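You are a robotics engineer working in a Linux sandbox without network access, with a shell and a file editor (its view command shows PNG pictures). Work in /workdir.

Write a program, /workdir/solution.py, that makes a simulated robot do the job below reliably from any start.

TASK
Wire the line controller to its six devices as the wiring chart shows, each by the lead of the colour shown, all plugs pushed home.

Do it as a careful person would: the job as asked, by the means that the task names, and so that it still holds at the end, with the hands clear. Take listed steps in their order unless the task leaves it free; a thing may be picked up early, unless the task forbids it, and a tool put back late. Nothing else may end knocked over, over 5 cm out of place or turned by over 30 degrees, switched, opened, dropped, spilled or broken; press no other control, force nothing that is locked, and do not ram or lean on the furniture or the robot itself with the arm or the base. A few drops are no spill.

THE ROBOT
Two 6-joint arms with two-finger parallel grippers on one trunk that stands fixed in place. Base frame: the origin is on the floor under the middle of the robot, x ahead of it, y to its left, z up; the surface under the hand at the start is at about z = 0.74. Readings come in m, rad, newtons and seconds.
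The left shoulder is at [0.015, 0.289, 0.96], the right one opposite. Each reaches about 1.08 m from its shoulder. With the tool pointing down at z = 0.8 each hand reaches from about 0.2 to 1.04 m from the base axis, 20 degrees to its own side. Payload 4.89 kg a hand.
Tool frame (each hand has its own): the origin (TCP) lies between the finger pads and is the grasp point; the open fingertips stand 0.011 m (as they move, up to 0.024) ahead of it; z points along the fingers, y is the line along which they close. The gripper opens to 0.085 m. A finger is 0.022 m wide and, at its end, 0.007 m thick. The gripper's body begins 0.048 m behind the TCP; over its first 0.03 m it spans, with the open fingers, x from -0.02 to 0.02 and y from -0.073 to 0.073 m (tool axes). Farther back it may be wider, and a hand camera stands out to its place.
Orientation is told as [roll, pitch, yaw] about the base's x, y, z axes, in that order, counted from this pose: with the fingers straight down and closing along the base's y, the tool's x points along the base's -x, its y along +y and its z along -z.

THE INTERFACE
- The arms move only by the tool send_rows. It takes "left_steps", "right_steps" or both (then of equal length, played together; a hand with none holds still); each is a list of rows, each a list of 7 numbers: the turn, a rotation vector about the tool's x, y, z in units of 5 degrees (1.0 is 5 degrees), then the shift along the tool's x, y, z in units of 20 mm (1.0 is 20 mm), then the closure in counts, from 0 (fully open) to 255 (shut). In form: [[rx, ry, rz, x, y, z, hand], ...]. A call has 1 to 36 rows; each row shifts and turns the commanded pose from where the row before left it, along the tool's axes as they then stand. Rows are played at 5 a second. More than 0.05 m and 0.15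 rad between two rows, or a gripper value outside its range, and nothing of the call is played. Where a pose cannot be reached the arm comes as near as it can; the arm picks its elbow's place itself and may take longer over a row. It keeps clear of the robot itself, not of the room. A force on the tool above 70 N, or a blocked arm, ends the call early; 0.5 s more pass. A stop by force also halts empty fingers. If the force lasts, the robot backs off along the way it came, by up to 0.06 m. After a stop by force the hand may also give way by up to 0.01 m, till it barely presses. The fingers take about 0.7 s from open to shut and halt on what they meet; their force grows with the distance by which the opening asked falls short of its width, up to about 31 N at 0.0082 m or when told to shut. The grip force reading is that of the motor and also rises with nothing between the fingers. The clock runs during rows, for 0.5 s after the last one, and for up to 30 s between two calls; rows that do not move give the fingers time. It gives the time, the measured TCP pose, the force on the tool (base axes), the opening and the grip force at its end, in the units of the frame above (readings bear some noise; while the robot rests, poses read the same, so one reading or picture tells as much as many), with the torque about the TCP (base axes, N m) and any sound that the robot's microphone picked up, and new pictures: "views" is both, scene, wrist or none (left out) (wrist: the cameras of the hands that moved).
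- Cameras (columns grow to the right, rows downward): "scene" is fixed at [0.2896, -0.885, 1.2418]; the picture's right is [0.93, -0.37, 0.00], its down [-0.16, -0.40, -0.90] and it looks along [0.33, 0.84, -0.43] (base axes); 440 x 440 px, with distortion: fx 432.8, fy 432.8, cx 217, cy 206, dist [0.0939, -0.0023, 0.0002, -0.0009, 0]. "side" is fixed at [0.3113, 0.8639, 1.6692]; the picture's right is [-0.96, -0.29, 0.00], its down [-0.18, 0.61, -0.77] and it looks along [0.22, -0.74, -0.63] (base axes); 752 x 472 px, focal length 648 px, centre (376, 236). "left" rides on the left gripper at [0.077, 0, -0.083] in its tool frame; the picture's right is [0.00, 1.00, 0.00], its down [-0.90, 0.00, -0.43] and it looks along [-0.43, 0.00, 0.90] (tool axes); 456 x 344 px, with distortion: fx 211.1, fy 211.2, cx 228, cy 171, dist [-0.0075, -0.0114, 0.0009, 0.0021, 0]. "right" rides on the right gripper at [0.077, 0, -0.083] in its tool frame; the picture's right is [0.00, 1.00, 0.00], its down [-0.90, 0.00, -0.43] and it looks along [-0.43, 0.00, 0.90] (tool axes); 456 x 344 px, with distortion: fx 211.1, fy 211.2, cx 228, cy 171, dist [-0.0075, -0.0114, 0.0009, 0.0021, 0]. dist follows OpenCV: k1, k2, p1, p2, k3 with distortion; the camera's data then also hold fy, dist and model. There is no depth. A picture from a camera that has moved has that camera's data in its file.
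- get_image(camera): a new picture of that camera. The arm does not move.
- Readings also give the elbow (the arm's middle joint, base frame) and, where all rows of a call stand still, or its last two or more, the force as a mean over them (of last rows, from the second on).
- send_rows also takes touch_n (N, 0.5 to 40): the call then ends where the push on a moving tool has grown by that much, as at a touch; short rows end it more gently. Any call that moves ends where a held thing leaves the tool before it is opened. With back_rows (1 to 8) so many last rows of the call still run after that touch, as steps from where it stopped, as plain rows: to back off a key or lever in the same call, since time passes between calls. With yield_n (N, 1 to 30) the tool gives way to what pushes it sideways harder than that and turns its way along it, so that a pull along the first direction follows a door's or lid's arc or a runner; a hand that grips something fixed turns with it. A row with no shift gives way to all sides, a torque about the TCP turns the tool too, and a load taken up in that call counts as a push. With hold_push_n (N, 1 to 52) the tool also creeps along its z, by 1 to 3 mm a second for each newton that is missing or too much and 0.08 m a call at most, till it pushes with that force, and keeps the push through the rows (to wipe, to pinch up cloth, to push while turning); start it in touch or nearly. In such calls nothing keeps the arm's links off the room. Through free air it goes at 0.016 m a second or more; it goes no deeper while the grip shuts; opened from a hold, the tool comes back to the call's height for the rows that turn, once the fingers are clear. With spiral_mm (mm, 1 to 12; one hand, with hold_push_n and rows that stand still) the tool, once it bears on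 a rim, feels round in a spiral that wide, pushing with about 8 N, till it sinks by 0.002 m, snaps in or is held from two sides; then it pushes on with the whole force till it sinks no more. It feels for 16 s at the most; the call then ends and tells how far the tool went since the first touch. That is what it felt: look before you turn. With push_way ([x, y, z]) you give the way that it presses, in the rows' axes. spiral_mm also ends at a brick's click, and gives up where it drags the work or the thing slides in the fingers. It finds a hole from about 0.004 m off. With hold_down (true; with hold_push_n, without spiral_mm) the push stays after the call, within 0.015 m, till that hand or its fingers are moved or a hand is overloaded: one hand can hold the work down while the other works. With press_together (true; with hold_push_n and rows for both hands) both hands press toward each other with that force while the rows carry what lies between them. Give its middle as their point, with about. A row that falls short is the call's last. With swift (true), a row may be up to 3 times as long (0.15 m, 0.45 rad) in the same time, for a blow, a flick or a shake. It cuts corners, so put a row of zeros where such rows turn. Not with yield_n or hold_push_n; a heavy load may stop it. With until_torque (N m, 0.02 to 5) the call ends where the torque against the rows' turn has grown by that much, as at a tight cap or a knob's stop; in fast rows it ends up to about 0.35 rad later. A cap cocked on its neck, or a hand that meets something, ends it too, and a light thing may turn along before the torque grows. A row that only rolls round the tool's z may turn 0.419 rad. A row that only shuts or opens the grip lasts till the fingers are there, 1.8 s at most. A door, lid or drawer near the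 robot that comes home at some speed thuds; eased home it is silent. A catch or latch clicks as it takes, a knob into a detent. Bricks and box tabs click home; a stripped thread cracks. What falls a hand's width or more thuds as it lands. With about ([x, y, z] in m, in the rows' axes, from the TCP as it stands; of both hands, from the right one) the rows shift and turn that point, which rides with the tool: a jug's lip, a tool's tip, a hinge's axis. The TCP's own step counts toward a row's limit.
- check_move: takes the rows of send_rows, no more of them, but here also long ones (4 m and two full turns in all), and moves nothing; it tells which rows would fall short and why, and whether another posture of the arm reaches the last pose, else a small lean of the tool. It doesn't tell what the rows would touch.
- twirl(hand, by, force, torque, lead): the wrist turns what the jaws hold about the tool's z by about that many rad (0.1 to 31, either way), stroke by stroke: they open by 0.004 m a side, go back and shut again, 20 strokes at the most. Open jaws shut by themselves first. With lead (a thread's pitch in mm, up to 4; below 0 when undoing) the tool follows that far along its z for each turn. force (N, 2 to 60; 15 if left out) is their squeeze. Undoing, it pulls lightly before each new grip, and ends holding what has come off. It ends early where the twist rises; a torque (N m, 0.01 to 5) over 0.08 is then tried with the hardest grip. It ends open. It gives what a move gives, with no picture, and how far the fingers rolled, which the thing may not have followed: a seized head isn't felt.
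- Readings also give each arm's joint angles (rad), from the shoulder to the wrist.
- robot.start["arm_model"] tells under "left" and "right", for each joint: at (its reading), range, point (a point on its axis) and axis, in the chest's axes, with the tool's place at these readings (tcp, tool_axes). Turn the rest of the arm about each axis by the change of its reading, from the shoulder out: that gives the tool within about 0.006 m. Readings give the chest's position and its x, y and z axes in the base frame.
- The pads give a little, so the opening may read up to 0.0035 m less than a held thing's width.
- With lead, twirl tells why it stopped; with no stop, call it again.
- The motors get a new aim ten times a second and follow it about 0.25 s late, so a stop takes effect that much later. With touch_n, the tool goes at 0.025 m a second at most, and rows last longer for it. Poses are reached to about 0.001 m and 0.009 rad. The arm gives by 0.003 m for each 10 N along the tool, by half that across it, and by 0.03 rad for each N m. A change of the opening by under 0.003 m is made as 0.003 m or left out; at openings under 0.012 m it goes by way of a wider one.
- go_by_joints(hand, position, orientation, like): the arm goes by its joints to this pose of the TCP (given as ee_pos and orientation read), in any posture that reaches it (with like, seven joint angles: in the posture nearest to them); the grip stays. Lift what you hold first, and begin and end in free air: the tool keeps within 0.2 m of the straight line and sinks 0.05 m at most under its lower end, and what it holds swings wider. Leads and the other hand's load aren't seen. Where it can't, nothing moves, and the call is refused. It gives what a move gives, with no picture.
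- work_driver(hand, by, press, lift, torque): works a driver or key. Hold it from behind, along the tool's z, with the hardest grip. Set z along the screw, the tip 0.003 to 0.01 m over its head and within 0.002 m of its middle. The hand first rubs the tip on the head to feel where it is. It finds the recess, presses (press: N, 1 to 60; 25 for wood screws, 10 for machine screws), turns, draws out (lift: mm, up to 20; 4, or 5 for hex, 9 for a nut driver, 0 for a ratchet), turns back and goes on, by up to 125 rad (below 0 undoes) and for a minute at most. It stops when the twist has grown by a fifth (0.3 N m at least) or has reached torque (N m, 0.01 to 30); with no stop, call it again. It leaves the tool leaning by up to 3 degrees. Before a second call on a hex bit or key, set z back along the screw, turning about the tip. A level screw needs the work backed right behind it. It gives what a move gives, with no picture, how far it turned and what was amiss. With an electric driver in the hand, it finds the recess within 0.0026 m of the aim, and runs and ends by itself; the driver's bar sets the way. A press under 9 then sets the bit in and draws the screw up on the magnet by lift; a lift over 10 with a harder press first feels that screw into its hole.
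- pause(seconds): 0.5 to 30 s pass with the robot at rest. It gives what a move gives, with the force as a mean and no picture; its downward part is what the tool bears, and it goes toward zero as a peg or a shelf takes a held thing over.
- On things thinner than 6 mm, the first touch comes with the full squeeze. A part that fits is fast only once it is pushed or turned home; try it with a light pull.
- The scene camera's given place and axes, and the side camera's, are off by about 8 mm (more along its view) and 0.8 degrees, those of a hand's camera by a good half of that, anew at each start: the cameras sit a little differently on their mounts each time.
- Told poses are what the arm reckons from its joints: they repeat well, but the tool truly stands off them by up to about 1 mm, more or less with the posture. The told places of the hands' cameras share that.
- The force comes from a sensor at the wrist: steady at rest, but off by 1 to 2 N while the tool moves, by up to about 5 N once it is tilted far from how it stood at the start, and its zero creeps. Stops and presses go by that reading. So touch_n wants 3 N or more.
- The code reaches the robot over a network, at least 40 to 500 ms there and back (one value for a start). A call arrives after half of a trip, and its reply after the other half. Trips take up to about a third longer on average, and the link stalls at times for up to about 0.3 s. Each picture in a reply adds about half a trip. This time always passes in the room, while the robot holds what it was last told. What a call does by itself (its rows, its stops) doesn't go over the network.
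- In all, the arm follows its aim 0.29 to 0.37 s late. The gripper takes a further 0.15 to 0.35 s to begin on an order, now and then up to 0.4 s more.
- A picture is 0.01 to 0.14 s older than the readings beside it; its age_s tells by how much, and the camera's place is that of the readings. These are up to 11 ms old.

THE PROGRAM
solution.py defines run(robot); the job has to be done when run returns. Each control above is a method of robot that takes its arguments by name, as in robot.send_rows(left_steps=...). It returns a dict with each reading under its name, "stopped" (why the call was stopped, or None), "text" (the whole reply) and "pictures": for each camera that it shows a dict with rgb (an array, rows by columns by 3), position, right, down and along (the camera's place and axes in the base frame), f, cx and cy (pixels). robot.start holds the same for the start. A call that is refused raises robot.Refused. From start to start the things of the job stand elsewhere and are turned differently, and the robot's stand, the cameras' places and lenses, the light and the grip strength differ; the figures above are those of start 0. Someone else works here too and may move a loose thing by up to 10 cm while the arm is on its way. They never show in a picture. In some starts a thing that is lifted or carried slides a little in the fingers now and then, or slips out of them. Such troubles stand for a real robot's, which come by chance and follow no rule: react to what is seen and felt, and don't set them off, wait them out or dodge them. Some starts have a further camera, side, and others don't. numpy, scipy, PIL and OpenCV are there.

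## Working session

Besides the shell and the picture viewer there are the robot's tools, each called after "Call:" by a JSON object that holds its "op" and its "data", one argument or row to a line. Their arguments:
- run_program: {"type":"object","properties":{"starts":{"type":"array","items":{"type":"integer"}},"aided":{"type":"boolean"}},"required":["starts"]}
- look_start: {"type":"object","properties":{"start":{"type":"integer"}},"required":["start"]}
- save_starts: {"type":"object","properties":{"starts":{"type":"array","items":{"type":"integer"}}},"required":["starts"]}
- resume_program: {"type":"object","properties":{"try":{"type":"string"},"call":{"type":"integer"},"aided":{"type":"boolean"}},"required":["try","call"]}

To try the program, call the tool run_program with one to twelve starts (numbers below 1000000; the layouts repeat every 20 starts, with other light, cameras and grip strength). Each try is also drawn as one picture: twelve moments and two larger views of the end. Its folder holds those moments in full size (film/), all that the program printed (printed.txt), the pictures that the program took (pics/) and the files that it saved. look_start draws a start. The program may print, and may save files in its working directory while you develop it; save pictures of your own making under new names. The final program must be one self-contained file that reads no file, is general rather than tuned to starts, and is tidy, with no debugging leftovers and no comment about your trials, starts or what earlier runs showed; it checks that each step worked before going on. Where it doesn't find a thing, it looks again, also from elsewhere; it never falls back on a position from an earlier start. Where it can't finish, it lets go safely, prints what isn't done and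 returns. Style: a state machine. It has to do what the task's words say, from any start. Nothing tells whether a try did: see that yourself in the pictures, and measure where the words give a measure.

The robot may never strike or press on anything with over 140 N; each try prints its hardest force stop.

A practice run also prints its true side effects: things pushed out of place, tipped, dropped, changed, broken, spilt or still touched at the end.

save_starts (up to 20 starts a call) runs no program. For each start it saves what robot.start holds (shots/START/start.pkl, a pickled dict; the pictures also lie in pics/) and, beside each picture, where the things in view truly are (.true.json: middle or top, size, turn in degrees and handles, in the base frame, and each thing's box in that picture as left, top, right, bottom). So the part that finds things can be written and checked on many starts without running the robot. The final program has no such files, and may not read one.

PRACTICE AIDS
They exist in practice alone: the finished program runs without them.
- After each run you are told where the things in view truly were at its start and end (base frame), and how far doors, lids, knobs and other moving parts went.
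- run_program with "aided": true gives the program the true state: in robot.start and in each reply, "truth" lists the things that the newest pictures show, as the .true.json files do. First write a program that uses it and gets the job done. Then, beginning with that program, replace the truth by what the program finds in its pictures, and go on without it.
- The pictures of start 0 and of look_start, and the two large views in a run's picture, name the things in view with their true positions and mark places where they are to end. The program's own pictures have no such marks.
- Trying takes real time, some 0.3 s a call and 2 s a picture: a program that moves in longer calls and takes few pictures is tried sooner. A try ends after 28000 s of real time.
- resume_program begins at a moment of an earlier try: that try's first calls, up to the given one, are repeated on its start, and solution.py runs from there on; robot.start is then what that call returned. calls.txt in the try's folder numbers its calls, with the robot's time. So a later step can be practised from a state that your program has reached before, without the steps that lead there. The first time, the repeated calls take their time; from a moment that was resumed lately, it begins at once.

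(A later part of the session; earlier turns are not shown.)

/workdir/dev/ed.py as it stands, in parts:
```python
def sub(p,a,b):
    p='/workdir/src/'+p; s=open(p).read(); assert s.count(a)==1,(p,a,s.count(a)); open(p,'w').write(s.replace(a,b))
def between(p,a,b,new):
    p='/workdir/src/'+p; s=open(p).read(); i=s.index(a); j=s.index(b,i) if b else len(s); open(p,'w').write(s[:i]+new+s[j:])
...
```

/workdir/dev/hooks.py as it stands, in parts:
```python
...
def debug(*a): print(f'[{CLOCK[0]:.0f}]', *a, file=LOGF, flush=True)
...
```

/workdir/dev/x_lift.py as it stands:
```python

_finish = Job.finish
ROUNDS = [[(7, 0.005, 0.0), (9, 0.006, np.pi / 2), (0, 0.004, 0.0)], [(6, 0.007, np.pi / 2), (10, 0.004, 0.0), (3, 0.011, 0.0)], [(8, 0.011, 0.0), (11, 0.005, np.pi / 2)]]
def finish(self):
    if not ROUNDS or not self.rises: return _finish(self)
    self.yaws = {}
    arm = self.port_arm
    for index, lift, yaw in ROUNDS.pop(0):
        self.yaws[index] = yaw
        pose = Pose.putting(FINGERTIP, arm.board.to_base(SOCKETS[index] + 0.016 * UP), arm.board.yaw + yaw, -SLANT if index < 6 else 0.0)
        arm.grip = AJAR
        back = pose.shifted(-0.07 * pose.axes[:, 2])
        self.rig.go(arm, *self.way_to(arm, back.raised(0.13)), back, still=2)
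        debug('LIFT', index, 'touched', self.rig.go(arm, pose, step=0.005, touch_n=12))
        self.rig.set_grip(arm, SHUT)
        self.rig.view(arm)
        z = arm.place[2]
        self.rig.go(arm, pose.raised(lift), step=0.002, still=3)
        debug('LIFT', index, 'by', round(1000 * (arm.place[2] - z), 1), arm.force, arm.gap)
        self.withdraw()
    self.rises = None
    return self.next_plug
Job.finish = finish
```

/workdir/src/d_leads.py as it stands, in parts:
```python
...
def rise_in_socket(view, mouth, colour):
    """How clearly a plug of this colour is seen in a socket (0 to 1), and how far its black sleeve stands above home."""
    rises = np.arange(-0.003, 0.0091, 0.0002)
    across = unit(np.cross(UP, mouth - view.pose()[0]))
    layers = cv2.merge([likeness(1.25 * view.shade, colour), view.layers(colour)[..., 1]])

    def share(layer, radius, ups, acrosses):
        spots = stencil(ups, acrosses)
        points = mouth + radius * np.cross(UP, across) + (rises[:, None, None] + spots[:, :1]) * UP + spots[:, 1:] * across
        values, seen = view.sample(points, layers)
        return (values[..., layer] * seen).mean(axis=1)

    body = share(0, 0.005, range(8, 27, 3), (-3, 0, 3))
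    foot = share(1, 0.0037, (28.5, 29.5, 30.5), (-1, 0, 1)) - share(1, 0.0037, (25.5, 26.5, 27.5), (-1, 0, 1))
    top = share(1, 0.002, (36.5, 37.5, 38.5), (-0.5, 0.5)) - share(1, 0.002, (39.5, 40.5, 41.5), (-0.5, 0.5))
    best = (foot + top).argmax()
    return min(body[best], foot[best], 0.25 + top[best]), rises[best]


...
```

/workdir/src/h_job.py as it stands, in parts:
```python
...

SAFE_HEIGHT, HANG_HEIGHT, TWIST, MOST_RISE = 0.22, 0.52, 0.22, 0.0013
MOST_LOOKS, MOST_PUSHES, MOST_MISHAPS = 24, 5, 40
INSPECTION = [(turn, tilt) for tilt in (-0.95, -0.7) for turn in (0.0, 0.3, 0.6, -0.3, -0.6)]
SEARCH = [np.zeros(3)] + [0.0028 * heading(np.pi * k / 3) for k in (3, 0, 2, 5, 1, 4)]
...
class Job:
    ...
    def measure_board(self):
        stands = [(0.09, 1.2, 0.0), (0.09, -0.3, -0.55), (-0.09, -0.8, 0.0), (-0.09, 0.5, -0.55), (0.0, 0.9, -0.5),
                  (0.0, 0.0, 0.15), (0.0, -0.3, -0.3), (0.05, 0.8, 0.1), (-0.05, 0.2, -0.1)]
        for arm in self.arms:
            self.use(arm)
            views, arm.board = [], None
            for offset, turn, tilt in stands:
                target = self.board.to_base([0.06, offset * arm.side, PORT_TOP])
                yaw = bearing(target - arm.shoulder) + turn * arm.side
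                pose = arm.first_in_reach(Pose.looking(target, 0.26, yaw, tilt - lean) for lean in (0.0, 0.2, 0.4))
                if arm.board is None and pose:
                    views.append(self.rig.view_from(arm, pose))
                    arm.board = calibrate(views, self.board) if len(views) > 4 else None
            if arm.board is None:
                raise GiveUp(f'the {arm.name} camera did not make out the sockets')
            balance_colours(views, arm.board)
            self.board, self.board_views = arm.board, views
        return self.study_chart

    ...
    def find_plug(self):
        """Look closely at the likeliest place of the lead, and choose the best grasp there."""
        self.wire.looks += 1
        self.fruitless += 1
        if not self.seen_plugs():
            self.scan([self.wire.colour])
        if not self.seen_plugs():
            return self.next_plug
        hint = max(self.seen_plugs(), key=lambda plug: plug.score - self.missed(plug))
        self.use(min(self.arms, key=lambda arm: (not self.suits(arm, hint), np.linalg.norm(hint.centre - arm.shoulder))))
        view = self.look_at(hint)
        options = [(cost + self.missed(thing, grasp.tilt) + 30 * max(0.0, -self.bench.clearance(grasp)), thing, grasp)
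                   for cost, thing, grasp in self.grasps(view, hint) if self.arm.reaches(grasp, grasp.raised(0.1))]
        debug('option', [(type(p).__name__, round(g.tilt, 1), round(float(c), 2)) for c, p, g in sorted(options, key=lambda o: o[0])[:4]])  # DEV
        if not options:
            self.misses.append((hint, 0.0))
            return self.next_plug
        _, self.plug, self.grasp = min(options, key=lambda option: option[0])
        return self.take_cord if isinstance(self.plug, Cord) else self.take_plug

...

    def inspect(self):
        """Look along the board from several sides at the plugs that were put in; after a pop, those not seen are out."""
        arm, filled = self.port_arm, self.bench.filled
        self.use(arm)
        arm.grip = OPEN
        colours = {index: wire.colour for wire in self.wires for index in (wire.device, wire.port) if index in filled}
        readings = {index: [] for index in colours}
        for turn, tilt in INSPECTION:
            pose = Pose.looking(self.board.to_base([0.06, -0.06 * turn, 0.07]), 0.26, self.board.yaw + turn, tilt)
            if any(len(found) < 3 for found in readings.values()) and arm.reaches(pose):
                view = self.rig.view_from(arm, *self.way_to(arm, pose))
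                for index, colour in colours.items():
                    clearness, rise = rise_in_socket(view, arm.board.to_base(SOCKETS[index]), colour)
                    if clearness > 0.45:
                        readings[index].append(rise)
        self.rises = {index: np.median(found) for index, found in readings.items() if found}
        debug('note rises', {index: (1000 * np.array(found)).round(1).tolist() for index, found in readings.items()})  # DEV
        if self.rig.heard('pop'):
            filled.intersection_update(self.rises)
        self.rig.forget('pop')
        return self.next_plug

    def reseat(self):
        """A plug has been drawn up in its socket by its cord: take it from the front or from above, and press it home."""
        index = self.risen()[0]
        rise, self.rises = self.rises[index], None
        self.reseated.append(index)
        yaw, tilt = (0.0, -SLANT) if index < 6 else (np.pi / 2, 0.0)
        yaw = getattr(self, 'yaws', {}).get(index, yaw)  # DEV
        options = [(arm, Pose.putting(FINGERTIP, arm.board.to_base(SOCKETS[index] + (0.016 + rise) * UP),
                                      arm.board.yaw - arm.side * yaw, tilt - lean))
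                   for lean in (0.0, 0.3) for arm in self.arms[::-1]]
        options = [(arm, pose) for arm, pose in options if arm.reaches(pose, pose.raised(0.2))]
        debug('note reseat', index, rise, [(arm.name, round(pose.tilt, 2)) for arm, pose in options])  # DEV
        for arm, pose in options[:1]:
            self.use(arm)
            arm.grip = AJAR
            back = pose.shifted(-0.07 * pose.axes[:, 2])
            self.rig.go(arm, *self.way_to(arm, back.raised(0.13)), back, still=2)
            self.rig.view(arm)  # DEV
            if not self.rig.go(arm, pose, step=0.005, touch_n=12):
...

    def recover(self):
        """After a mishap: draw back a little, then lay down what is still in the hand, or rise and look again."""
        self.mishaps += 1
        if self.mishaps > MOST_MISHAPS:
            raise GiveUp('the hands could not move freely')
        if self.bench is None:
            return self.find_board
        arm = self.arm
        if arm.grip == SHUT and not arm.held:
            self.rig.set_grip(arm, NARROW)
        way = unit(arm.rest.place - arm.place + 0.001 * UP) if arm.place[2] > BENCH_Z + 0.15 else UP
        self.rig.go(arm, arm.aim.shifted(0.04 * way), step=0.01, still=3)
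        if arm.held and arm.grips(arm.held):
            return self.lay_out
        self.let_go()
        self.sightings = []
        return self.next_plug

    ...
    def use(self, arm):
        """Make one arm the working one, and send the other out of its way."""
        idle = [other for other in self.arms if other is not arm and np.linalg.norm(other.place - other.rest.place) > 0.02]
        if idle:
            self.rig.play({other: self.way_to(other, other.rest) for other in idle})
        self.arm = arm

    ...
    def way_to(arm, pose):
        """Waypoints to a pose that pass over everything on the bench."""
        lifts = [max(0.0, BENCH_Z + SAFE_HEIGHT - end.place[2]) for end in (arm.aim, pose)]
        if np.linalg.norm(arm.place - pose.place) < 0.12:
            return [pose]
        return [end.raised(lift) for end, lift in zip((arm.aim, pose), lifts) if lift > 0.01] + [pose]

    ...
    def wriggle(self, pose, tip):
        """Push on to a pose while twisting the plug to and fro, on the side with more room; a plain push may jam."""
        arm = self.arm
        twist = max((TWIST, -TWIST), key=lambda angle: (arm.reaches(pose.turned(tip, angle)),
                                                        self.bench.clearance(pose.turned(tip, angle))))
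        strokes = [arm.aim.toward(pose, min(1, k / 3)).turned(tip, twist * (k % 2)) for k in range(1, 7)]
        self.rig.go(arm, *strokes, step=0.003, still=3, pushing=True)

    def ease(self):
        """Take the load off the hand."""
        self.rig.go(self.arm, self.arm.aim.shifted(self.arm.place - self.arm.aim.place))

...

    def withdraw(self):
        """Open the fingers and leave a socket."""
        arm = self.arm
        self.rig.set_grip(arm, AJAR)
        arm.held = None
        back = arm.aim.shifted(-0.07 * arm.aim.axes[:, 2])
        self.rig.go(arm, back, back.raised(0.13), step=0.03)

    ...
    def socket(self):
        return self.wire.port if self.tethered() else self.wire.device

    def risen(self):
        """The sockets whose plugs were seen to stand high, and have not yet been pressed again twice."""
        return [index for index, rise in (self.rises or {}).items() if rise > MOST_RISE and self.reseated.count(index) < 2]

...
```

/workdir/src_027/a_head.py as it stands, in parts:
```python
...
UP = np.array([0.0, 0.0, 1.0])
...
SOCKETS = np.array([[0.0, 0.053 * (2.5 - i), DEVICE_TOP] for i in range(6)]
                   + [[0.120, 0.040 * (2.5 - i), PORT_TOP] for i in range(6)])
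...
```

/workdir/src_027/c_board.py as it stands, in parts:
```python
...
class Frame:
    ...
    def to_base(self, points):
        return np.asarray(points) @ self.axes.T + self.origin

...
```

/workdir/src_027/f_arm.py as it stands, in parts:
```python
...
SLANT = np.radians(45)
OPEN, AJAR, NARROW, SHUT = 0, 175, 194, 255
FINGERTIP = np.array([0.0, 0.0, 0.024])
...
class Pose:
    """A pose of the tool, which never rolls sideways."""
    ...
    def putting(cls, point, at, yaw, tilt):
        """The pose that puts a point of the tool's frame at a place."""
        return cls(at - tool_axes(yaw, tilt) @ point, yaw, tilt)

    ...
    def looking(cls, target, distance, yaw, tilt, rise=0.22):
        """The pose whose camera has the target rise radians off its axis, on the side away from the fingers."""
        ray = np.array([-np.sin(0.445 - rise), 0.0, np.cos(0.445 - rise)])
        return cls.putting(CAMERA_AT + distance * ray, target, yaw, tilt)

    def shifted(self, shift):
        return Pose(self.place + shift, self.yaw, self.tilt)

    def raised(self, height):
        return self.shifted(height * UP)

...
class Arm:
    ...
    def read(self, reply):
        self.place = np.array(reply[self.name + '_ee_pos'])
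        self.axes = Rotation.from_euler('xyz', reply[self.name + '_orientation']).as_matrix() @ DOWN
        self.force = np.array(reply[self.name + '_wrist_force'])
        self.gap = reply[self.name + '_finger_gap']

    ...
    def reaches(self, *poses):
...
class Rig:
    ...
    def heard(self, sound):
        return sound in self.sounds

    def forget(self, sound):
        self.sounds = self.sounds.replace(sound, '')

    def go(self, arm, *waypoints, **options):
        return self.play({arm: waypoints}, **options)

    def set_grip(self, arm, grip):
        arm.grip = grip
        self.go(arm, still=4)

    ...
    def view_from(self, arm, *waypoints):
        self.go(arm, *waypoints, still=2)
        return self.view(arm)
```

View /workdir/tmp/m.png

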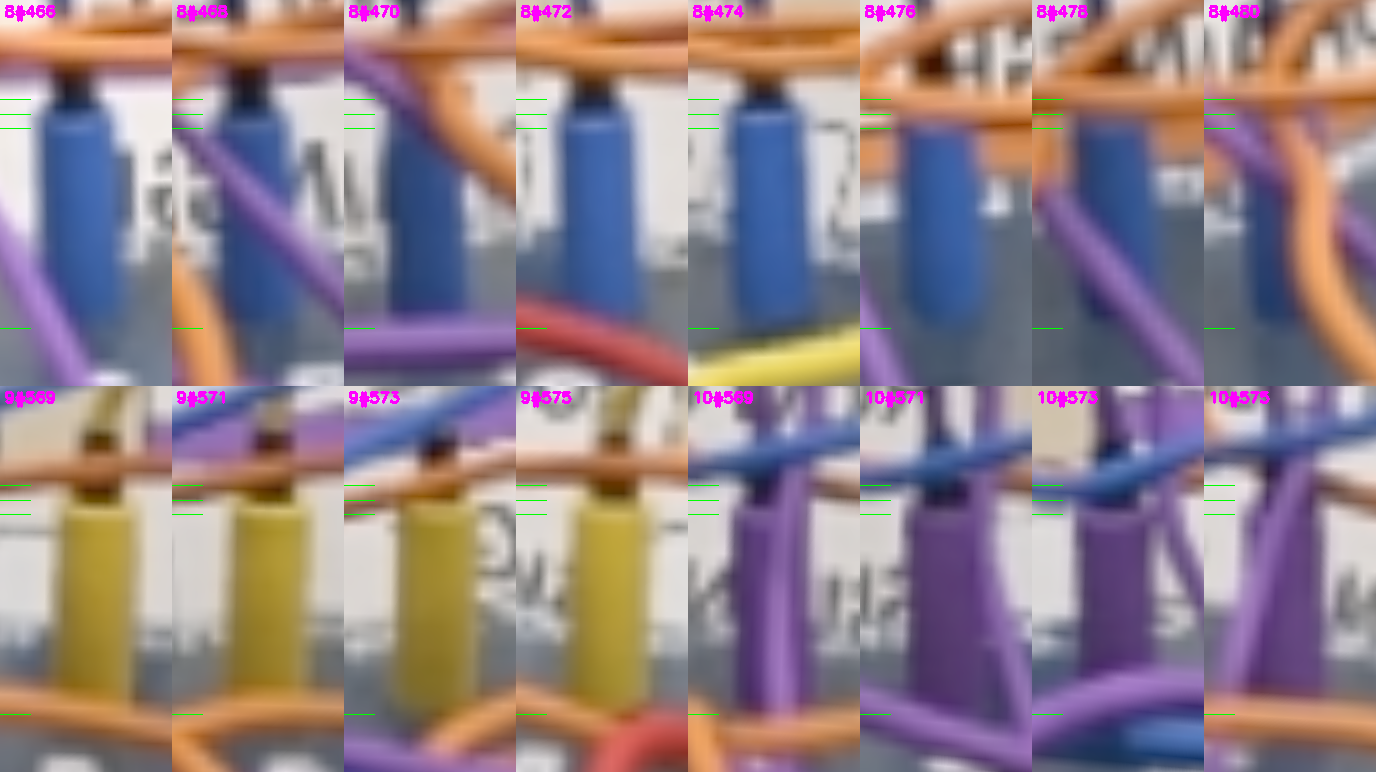

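```bash
cd /workdir && python - <<'E'
exec(open('dev/ed.py').read())
sub('d_leads.py','''    """How clearly a plug of this colour is seen in a socket (0 to 1), and how far its black sleeve stands above home."""''',
'''    """Whether a plug of this colour is seen in a socket, and how far above home; None unless its sleeve shows whole."""''')
sub('d_leads.py','''    return min(body[best], foot[best], 0.25 + top[best]), rises[best]
''','''    seen = min(body[best], max(foot[best], top[best])) > 0.45
    return seen, rises[best] if seen and foot[best] > 0.45 and top[best] > 0.2 else None
''')
sub(H,"for tilt in (-0.95, -0.7) for","for tilt in (-0.95, -0.7, -0.45) for")
sub(H,"0.22, 0.52, 0.22, 0.0013","0.22, 0.52, 0.22, 0.0018")
between(H,'    def inspect(self):','    def recover(self):','''    def inspect(self):
        """Look along the board from several sides at the plugs that were put in; after a pop, those not seen are out."""
        arm, filled = self.port_arm, self.bench.filled
        self.use(arm)
        arm.grip = OPEN
        colours = {index: wire.colour for wire in self.wires for index in (wire.device, wire.port) if index in filled}
        readings, shown = {index: [] for index in colours}, set()
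        for turn, tilt in INSPECTION:
            pose = Pose.looking(self.board.to_base([0.06, -0.06 * turn, 0.07]), 0.26, self.board.yaw + turn, tilt)
            if all(len(found) > 2 for found in readings.values()) or not arm.reaches(pose):
                continue
            view = self.rig.view_from(arm, *self.way_to(arm, pose))
            for index, colour in colours.items():
                seen, rise = rise_in_socket(view, arm.board.to_base(SOCKETS[index]), colour)
                if seen:
                    shown.add(index)
                if rise is not None:
                    readings[index].append(rise)
        self.rises = {index: np.median(readings[index][:5]) if len(readings[index]) > 1 else 0.0 for index in shown}
        debug('note rises', {index: (1000 * np.array(found)).round(1).tolist() for index, found in readings.items()})  # DEV
        if self.rig.heard('pop'):
            filled.intersection_update(shown)
        self.rig.forget('pop')
        return self.next_plug

    def reseat(self):
        """A plug has been drawn up in its socket by its cord: take it from the front or from above, and press it home."""
        index = self.risen()[0]
        rise, turn = self.rises[index], 0.6 * self.reseated.count(index)
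        yaw, tilt = (turn, -SLANT) if index < 6 else (np.pi / 2 - turn, 0.0)
        grasps = [(arm, Pose.putting(FINGERTIP, arm.board.to_base(SOCKETS[index] + (0.018 + rise) * UP),
                                     arm.board.yaw - arm.side * yaw, min(tilt, -lean)))
                  for lean in (0.0, 0.3) for arm in self.arms[::-1]]
        arm, pose = max(grasps, key=lambda grasp: grasp[0].reaches(grasp[1], grasp[1].raised(0.2)))
        debug('note reseat', index, rise, arm.name, round(pose.tilt, 2))  # DEV
        self.reseated.append(index)
        self.rises = None
        self.approach(arm, pose)
        if not self.rig.go(arm, pose, step=0.005, touch_n=4):
            self.rig.set_grip(arm, SHUT)
            self.wriggle(pose.raised(-0.007 - rise), FINGERTIP)
            self.rig.view(arm)  # DEV
            self.ease()
        self.withdraw()
        return self.next_plug

''')
sub(H,'''        self.use(arm)
        self.wire.looks += 1
        self.wire.layings = []
        arm.grip = AJAR
        back = seat.shifted(-0.07 * seat.axes[:, 2])
        self.rig.go(arm, *self.way_to(arm, back.raised(0.13)), back)
''','''        self.wire.looks += 1
        self.wire.layings = []
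        self.approach(arm, seat)
''')
sub(H,'''    def withdraw(self):''','''    def approach(self, arm, pose):
        """Come with the fingers ajar to a little short of a pose at a socket."""
        self.use(arm)
        arm.grip = AJAR
        back = pose.shifted(-0.07 * pose.axes[:, 2])
        self.rig.go(arm, *self.way_to(arm, back.raised(0.13)), back, still=2)

    def withdraw(self):''')
E
cat dev/fuzz.py
```

```text
"fuzz the state machine with a mock robot; usage: fuzz.py [n]"
import sys,os,pickle,collections,random,subprocess,numpy as np
from scipy.spatial.transform import Rotation as R
os.chdir('/workdir/tmp'); src=open('/workdir/solution.py').read()
start=pickle.load(open('/workdir/shots/0/start.pkl','rb')); log=pickle.load(open('/workdir/runs/013_start0/log.pkl','rb'))
DOWN=np.diag([-1.,1,-1]); seen=collections.Counter()
class Mock:
    class Refused(Exception): pass
    def __init__(s,bad):
        s.start=start; s.bad=bad; s.n=0; s.grip=dict(left=0,right=0); s.gap=dict(left=.085,right=.085)
        s.p={h:np.array(start[h+'_ee_pos']) for h in s.gap}; s.a={h:DOWN.copy() for h in s.gap}
    def reply(s,stopped=None,text=''):
        s.n+=1; assert s.n<6000
        r=dict(stopped=stopped,text=text,clock=s.n,pictures={})
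        for h in s.gap: r.update({h+'_ee_pos':list(s.p[h]),h+'_orientation':list(R.from_matrix(s.a[h]@DOWN).as_euler('xyz')),h+'_wrist_force':[0,0,0],h+'_finger_gap':s.gap[h]})
        return r
    def send_rows(s,left_steps=None,right_steps=None,touch_n=None,views=None):
        text=''
        if random.random()<s.bad*.01: raise s.Refused('no')
        for h,rows in (('left',left_steps),('right',right_steps)):
            assert rows is None or 1<=len(rows)<=36
            for r in rows or []:
                assert np.linalg.norm(r[3:6])*.02<=.05 and np.radians(np.linalg.norm(r[:3])*5)<=.15 and isinstance(r[6],int),r
                s.p[h]=s.p[h]+s.a[h]@r[3:6]*.02; s.a[h]=s.a[h]@R.from_rotvec(np.array(r[:3])*5,degrees=True).as_matrix()
                if r[6]!=s.grip[h]: s.grip[h]=r[6]; s.gap[h]=.085*(1-r[6]/255) if r[6]<255 else random.choice([0,.003,.016]) if random.random()<s.bad else .0122
                low=min((s.p[h]+s.a[h]@[x,0,.024])[2] for x in(-.011,.011))
                if touch_n and (low<.7405 or (len(rows)>11 and r is rows[-4] and np.linalg.norm(r[3:6])<.051 and random.random()>s.bad/2) or random.random()<s.bad*.03): return s.reply('as much as was asked')
                if s.grip[h]==255 and s.a[h][2,0]<-.6 and (s.p[h]+s.a[h]@[.011,0,.024])[2]<.79 and random.random()>s.bad and s.n%3: text='heard: snap'
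            if rows and s.n>30 and random.random()<s.bad*.04:
                if s.grip[h]==255: s.gap[h]=0.
                return s.reply('blocked')
        return s.reply(None,text+('\nheard: pop' if random.random()<s.bad*.02 else ''))
    def get_image(s,camera):
        if camera not in s.a: return s.reply()
        r=s.reply(); pic=dict(random.choice(log[13:])['picture']); a=s.a[camera]
        pic.update(position=s.p[camera]+a@[.077,0,-.083],right=a@[0,1,0],down=a@[-.903,0,-.43],along=a@[-.43,0,.903]); r['pictures'][camera]=pic; return r
for k in range(int(sys.argv[1]) if len(sys.argv)>1 else 4):
    random.seed(k); g={'__name__':'sol'}; exec(compile(src,'solution.py','exec'),g); bad=[0,.15,.3,.5][k%4]
    B=g['Frame'](*log[20]['board']); Plug=g['Plug']; u=random.uniform; fit=g['fit_lying_plug']; cords=g['lying_cords']
    def plugs(view,bench,board,colours,area):
        c=board.to_base([(area[0]+area[1])/2,(area[2]+area[3])/2,.006])
        return [Plug(col,c+[u(-.03,.03),u(-.03,.03),0],g['heading'](u(2.5,3.7)),u(.7,1)) for col in colours if random.random()>bad]
    def fit2(*a):
        p,pitch=fit(*a); p.score=u(.9-bad,1); return p,pitch
    g.update(spot_board=lambda v:B,calibrate=lambda v,b:B,balance_colours=lambda v,b:0,locate_chart=lambda v,b:g['Frame'](*B.to_base([.2,0,0]),B.yaw),
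        read_chart=lambda *a:list(zip('red white blue yellow purple orange'.split(),(2,0,4,1,5,3))),lying_plugs=plugs,fit_lying_plug=fit2,
        lying_cords=lambda v,be,b,c,a:cords(v,be,b,c,a)[:0]+[g['Cord'](c,p.centre+[.05,0,0],p.way,p.score) for p in plugs(v,be,b,[c],a)])
    for name in ('slide_in_fingers','stands_in'):
        if name in g: g[name]=(lambda f,name:lambda *a:(f(*a),None if random.random()<bad/2 else u(-.006*bad*2,.002) if name[1]=='l' else True)[1])(g[name],name)
    note=g.get('note_state')
    if note: g['note_state']=lambda job,state:seen.update([state.__name__])
    import io,contextlib; out=io.StringIO()
    with contextlib.redirect_stdout(out): m=Mock(bad); g['run'](m)
    print(k,bad,m.n,[l[:90] for l in out.getvalue().splitlines() if not l.startswith(('chart','mishap'))][-4:])
print(dict(seen))
```

```bash
cd /workdir
python - <<'E'
s=open('dev/fuzz.py').read()
s=s.replace("for name in ('slide_in_fingers','stands_in'):","g['rise_in_socket']=(lambda f:lambda *a:(f(*a),(random.random()>bad,None if random.random()<bad else u(0,.001+bad*.006)))[1])(g['rise_in_socket'])\n    for name in ('slide_in_fingers',):")
open('dev/fuzz.py','w').write(s)
E
cat dev/brief.py; python dev/brief.py 027_start203 027_start202 | cut -c1-2500
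```

```text
"compact story of a run"
import re,sys
def show(line):
    if '-a' in sys.argv or not re.fullmatch(r'\d+s #\d+ \w+: take-\w (1\.0|0\.[89]\d*) p-?\d+ t-?[01]\.\d (note flat -?[01]\.\d \[[^]]*\] )?(U lay_out @.{20,45}|S >\w+ sl-?[0-3]\.\d (f-?[01]\.\d )?\(6:[23][^)]*\) \(16:[^)]*\*\))',line): print(line)
def brief(run,detail=False):
    print('---',run); line=''
    for l in open(f'/workdir/runs/{run}/log.txt'):
        l=l.rstrip()
        if l.startswith('   #'):
            if 'pop' in l or 'thud' in l: line+=' !'+re.search(r"heard[^']*",l)[0]
            m=re.search(r'g0\.\d+ (\w.*?)( \[|$)',l)
            if m and 'force on the tool change' not in l: line+=' !STOP '+m[1][:70]
            continue
        m=re.match(r'\[(\d+)\] (.*)',l)
        if not m: line+=' '+l; continue
        t,x=m[1],m[2]; sq=lambda s:re.sub(r'\s+',' ',s).replace('[ ','[').replace(' ]',']')
        if x.startswith('=='):
            w=x.split()
            if w[1]=='find_plug': show(line); line=f'{t}s #{w[-1]} {w[2]}:'
            elif w[1]=='take_plug': line+=f' take-{w[3][0]}'
            elif w[1] not in('next_plug','push_in','line_up','sweep','leave_plug'): line+=' '+w[1].replace('carry_to_','>')
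        elif x.startswith('second'): line+=' '+' '.join(x.split()[-4:-1]).replace('p ','p')
        elif x.startswith('touch'): line+=' t'+x[9:]
        elif x.startswith('held'): line+=' S' if abs(float(re.findall(r'-?\d+\.?\d*',x)[-2]))>.5 else ' U'
        elif x.startswith('slide'): line+=f' sl{float(x.split()[1])*1000+1.8:.1f}'
        elif x.startswith('floor'): line+=' f'+x.split()[2]+'?'*('False' in x)
        elif x.startswith('press'):
            n=re.findall(r'-?\d+\.?\d*',x); line+=f" ({float(n[1])*1000:.0f}:{-float(n[4])},{float(n[7]):.0f}N{'*' if 'True' in x else ''})"
        elif x.startswith('try') and 'try [0. 0. 0.]' not in x: line+=' try'
        elif x.startswith('scan'): line+=' scan'
        elif x.startswith(('park','note')): line+=' '+x
        elif x.startswith('lay at'): line+=' @'+sq(x[7:])
        elif x.startswith('peek failed'): line+=f' #{int(x.split()[-1])-1}'
        elif x.startswith('option') and detail: line+='\n      '+sq(x)
    print(line)
for r in sys.argv[1:]:
    if r[0]!='-': brief(r,'-d' in sys.argv)
--- 027_start203
 find_board measure_board study_chart plan_work scan park ['white', 'blue']
150s #73 red: take-l 0.99 p-4 t-0.2 S >device sl1.0 f-0.8 (6:2.9,4N) (16:11.2,8N*) press_home
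222s #105 red: take-r 0.98 p3 t-0.8 note flat -0.2 [-4.  -1.  31.8] S >port sl-2.0 f-0.8 (6:3.0,4N) (16:8.8,13N) (18:9.2,17N) (18:9.6,17N) back_off sl-0.8 f-0.9 (6:2.9,4N) (16:8.9,13N) (18:9.3,17N) (18:9.4,16N) back_off sl-0.4 f-1.3 (6:3.0,3N) (16:8.9,10N) (18:9.7,15N) (18:9.7,14N) back_off sl-1.0 lay_out @[0.4082 -0.1084 0.7469] 180 0.1
384s #171 red: take-r 0.95 p20 t-1.0 note flat 0.3 [ 1.9 -0.9 29.3] S >port sl-3.8 f-0.6 (6:3.6,4N) (16:9.1,13N) (18:9.6,18N) (18:9.7,16N) back_off sl-1.4 lay_out @[0.3962 -0.211 0.7469] -160 0.12
470s #208 red: take-r 0.99 p-4 t-0.9 S >port sl-1.6 f-1.0 (6:3.2,4N) (16:11.0,6N*) press_home
533s #238 white: take-r 0.98 p-2 t-0.8 S >device sl-2.6 f-0.3 (6:3.2,6N) (16:10.4,11N*) press_home
606s #270 white:
652s #291 white: take-r 0.98 p-4 t-0.9 S >port sl-2.6 f-0.3 (6:2.8,5N) (16:8.5,14N) (18:9.3,19N) (18:9.8,19N) back_off sl-0.8 f-0.7 (6:2.9,4N) (16:9.1,13N) (18:9.6,17N) (18:10.2,17N) back_off sl-0.6 f-0.9 (6:3.3,4N) (16:8.9,13N) (18:9.6,17N) (18:10.0,17N) back_off sl-0.6 lay_out @[0.3963 -0.105 0.7469] -160 0.12
811s #355 white: take-r 0.97 p5 t-0.7 note flat -0.1 [-2.1 -0.6 27.5] S >port sl-2.4 f-0.5 (6:2.7,4N) (16:8.8,14N) (18:9.3,17N) (18:10.0,17N) back_off sl-0.6 f-1.0 (6:3.2,4N) (16:9.1,15N) (18:9.6,19N) (18:10.1,17N) back_off sl-1.4 lay_out @[0.3684 0.1105 0.7469] 160 0.07
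933s #406 white: take-r 0.98 p10 t-1.0 note flat 0.6 [-3.1 -3.4 28.8] S >port sl-1.8 f-0.6 (6:3.2,4N) (16:11.0,10N*) press_home
1001s #438 blue: take-l 0.98 p-2 t0.0 S >device sl1.0 f-1.0 (6:3.2,4N) (16:11.2,8N*) press_home
1081s #472 blue: take-r 0.98 p-2 t-0.9 S >port sl-2.4 f-0.1 (6:2.9,6N) (16:10.4,14N*) press_home
1149s #503 yellow: take-r 0.98 p-2 t-0.7 S >device sl-1.8 f-0.7 (6:3.4,6N) (16:10.8,11N*) press_home
1222s #535 yellow: take-r 0.99 p-1 t-0.8 S >port sl-1.8 f-0.6 (6:3.4,5N) (16:10.9,10N*) press_home
1287s #565 purple: take-l 0.98 p0 t-0.3 S >device sl1.0 f-0.8 (6:2.9,4N) (16:11.2,8N*) press_home
1365s #598 purple: take-r 0.96 p9 t-0.9 note flat 0.1 [-2.8 -1.1 31.7] S >port sl-1.6 f-0.5 (6:3.1,5N) (16:11.1,11N*) press_home
1437s #631 orange:
1442s #633 orange: take-r 0.68 p-6 t-0.7 note gap 0.0045 give_way
1464s #645 orange: take-r 0.92 p-1 t11.1 give_way
1479s #655 orange:
1483s #657 orange: take_cord t-0.7 U lay_out @[0.4582 -0.135 0.7469] 75 0.0
1528s #674 orange: scan take-r 0.98 p2 t-0.9 note flat 0.4 [-2.9 -1.7 30.7] S >device sl0.2 f-0.9 (6:3.6,6N) (16:10.9,11N*) press_home
1622s #716 orange:
1626s #718 orange: take-r 0.98 p-4 t8.5 give_way
1643s #728 orange: take-r 0.97 p-4 t3.4 U lay_out @[0.4081 -0.1614 0.7469] 180 0.1
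1677s #746 orange: take-r 0.99 p-1 t-0.8 S >port sl-1.8 f-0.8 (6:3.2,5N) (16:11.1,11N*) press_home inspect note unseen {} finish
--- 027_start202
 find_board measure_board study_chart plan_work scan park ['white', 'blue']
133s #73 red: take-l 0.99 p-2 t0.1 S >device sl1.2 f-0.7 (6:3.3,4N) (16:11.2,10N*) press_home
199s #105 red: take-r 0.98 p-1 t-1.2 S >port sl-1.4 f-0.4 (6:3.3,5N) (16:10.9,8N*) press_home
258s #136 white: take-r 0.99 p2 t-1.5 note flat 0.0 [-1.4  2.9 36.9] S >device sl-2.6 f-0.5 (6:3.1,4N) (16:11.1,10N*) press_home
334s #171 white: take-r 0.99 p-2 t-1.2 S >port sl-1.6 f-0.8 (6:3.0,4N) (16:11.1,8N*) press_home
392s #201 blue: take-l 0.98 p-1 t0.1 S >device sl0.6 f-0.3 (6:2.7,4N) (16:10.9,9N*) press_home
460s #234 blue: take-r 0.99 p-3 t-1.5 S >port sl-0.4 f-0.3 (6:3.4,6N) (16:10.9,11N*) press_home
519s #265 yellow: take-r 0.98 p-1 t-1.3 S >device sl-0.8 f-1.0 (6:3.2,4N) (16:11.1,11N*) press_home
584s #297 yellow: take-r 0.99 p-1 t-1.6 S >port sl-1.6 f-0.5 (6:3.0,4N) (16:10.7,11N*) press_home
640s #327 purple: take-l 0.98 p-1 t0.3 S >device sl0.6 f-0.4 (6:3.0,5N) (16:10.7,9N*) press_home
710s #360 purple: take-r 0.97 p12 t-1.5 note flat -0.2 [-3.8  1.8 31.7] S >port sl-2.4 f0.2 (6:2.6,8N) (16:7.8,19N) (18:10.1,22N) (18:10.9,19N) back_off sl-4.4 lay_out @[0.3089 -0.2159 0.7477] -180 0.1
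790s #398 purple: take-r 0.99 p0 t-1.4 S >port sl-1.6 f-0.1 (6:2.9,5N) (16:9.1,16N) (18:10.1,19N) (18:10.6,19N) back_off sl-2.0 f-0.2 (6:3.5,6N) (16:8.7,17N) (18:9.9,21N) (18:10.9,19N) back_off sl-2.2 lay_out @[0.2971 -0.3185 0.7477] -160 0.12
895s #447 purple: take-r 0.99 p2 t-1.5 note flat 0.1 [-4.5  0.3 30.6] S >port sl0.6 f-1.1 (6:3.6,5N) (16:9.7,15N) (18:10.8,19N) (18:11.4,17N) back_off sl-3.0 f0.1 (6:3.1,6N) (16:10.7,13N*) press_home
988s #493 orange: take-r 0.99 p-2 t-1.3 S >device sl-1.4 f-0.6 (6:3.3,5N) (16:11.1,9N*) press_home
1054s #525 orange: take-r 0.98 p1 t-1.5 S >port sl-1.8 f-0.2 (6:3.1,6N) (16:10.7,12N*) press_home inspect note unseen {} finish
```

```bash
cd /workdir && for r in 203 202; do awk '/== sweep/{s=1} /== back_off/{b=1} /\] view /{ if(s){last=$NF; s=0} else if(b){printf "%s,%s ", last,$NF; b=0}} END{print ""}' runs/027_start$r/log.txt; done; sed -n '/call 118/,/call 140/p' runs/027_start203/log.txt | cut -c1-170 | head -60
```

```text
127,134 141,148 155,162 192,199 311,318 325,332 339,346 376,383 390,397 
382,389 417,424 431,438 468,475 
```

```bash
cd /workdir && python dev/pic.py 4 0.75 027_start203:127c,134c,141c,148c,192c,199c,311c,318c,325c,332c,376c,383c 027_start202:382c,389c,417c,424c; grep -n -A32 "#12[0-1] " runs/027_start203/log.txt | cut -c1-150 | head -50
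```

```text
182:   #121 256.7 r [ 0.7978 -0.0522  0.9555] y90 t-45 e[-0.5  0.2 -0.7] F[-1.2 -0.9  1.2] g0.0117  
183-[257] == line_up red right call 121
184-   #122 258.4 r [ 0.798  -0.0681  0.8689] y90 t-45 e[-0.2 -0.5  0.3] F[-1.  -0.6  1.4] g0.0117  
185-[258] view 123
186-[258] slide -0.0038 73.0 25.0
187-[258] protrusion 12.6
188-[258] == sweep red right call 123
189-   #124 260.5 r [ 0.7985 -0.0675  0.8338] y90 t-45 e[0.3 0.1 0.2] F[-0.9 -0.7  1.4] g0.0117  
190-   #125 263.4 r [ 0.7982 -0.0679  0.8253] y90 t-45 e[-0.  -0.3  4.7] F[-1.2 -0.8  2.4] g0.0117 stopped in row 11 (right hand): the force on the to
191-[263] floor True -0.8
192-   #126 269.0 r [ 0.7985 -0.0541  0.8283] y90 t-45 e[ 0.2  0.5 -0.3] F[-1.6 -1.5  1.1] g0.0117  
193-[269] view 127
194-[269] == push_in red right call 127
195-[269] try [0. 0. 0.]
196-   #128 272.0 r [ 0.7989 -0.0546  0.8236] y90 t-45 e[0.4 0.  2.5] F[-1.5 -0.4  5.4] g0.0117  
197-[272] press 6 0.0055 tip [ 0.  -0.4 -3. ] F [ 1.1 -0.1  4.3] False
198-   #129 273.5 r [ 0.7989 -0.0547  0.8217] y90 t-45 e[ 0.4 -0.1  4.1] F[-2.2 -0.9  8.5] g0.0117  
199-   #130 277.5 r [ 0.7991 -0.0549  0.8178] y90 t-45 e[ 0.6 -0.3  7.2] F[-1.  -0.4 14. ] g0.012  
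200-[278] press 6 0.016 tip [-0.3 -0.6 -8.8] F [ 1.1 -0.6 12.9] False
201-   #131 281.4 r [ 0.7993 -0.0551  0.8174] y90 t-45 e[ 0.8 -0.5  9.3] F[-2.4 -2.1 18.1] g0.012  
202-[281] press 6 0.0185 tip [-0.5 -0.8 -9.2] F [-0.6  0.8 17. ] False
203-   #132 285.4 r [ 0.7995 -0.0549  0.817 ] y90 t-45 e[ 1.  -0.3  8.9] F[-3.3 -2.2 18. ] g0.012  
204-[285] press 6 0.0185 tip [-0.3 -1.  -9.6] F [-0.7  1.7 16.9] False
205-[285] == back_off red right call 132
206-   #133 287.7 r [ 0.7984 -0.0536  0.8353] y90 t-45 e[-0.1  1.   0.7] F[-1.  -1.1  0.6] g0.0117  
207-[288] view 134
208-   #135 290.7 r [ 0.7988 -0.0547  0.9168] y90 t-45 e[ 0.3 -0.1  0.2] F[-1.5 -0.8  0.8] g0.0117  
209-[291] == line_up red right call 135
210-   #136 292.5 r [ 0.7978 -0.0682  0.8662] y90 t-45 e[-0.4 -0.6 -0.4] F[-1.  -0.7  1.1] g0.0117  
211-[292] view 137
212-[292] slide -0.0026 76.0 20.0
213-[292] protrusion 11.8
214-[292] == sweep red right call 137
```

View /workdir/tmp/m.png

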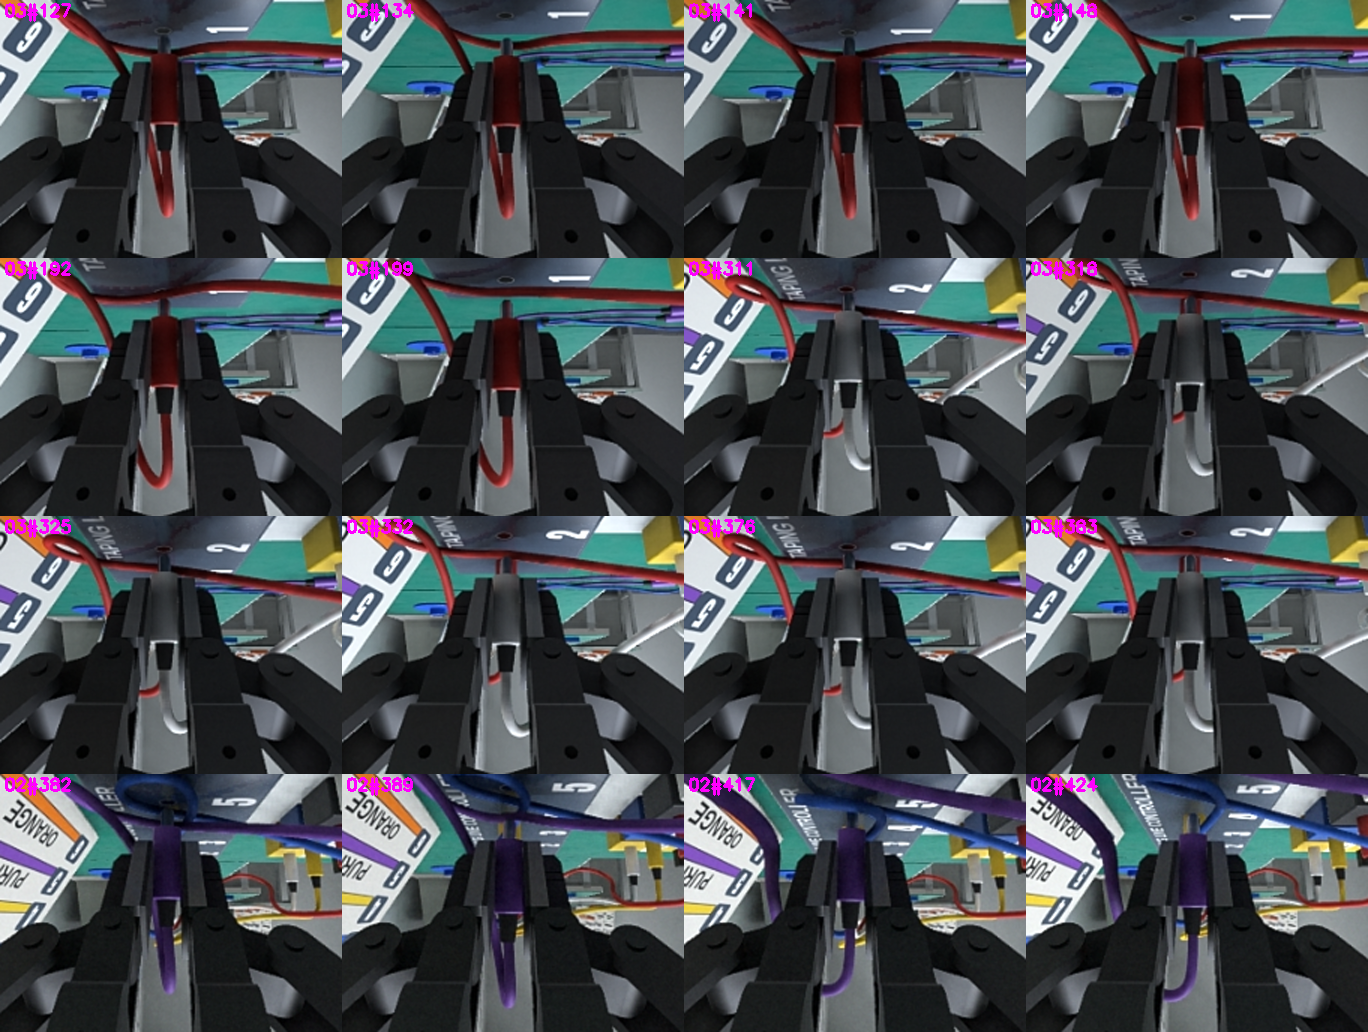

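```bash
cd /workdir && python dev/build.py dev && timeout 560 python dev/fuzz.py 4
```

```text
1544 lines
0 0 726 ['12 of 12 plugs are seen to be home', 'END 726 filled [0, 1, 2, 3, 4, 5, 6, 7, 8, 9, 10, 11] looks [4, 4, 5, 5, 6, 6]']
1 0.15 1323 ['12 of 12 plugs are seen to be home', 'END 1323 filled [0, 1, 2, 3, 4, 5, 6, 7, 8, 9, 10, 11] looks [8, 9, 24, 8, 8, 8]']
2 0.3 1790 ['not done: the orange lead is not in its device', 'not done: the orange lead is not in its port', '4 of 12 plugs are seen to be home', 'END 1790 filled [0, 2, 6, 7] looks [16, 10, 24, 24, 24, 24]']
3 0.5 1489 ['not done: the orange lead is not in its device', 'not done: the orange lead is not in its port', '0 of 12 plugs are seen to be home', 'END 1489 filled [] looks [24, 24, 24, 24, 24, 24]']
{'find_board': 4, 'measure_board': 4, 'study_chart': 4, 'plan_work': 4, 'next_plug': 383, 'find_plug': 356, 'take_cord': 38, 'give_way': 89, 'take_plug': 186, 'lay_out': 79, 'carry_to_device': 31, 'line_up': 49, 'sweep': 47, 'push_in': 39, 'press_home': 36, 'leave_plug': 33, 'carry_to_port': 18, 'inspect': 15, 'finish': 4, 'recover': 62, 'unplug': 5, 'reseat': 4}
```

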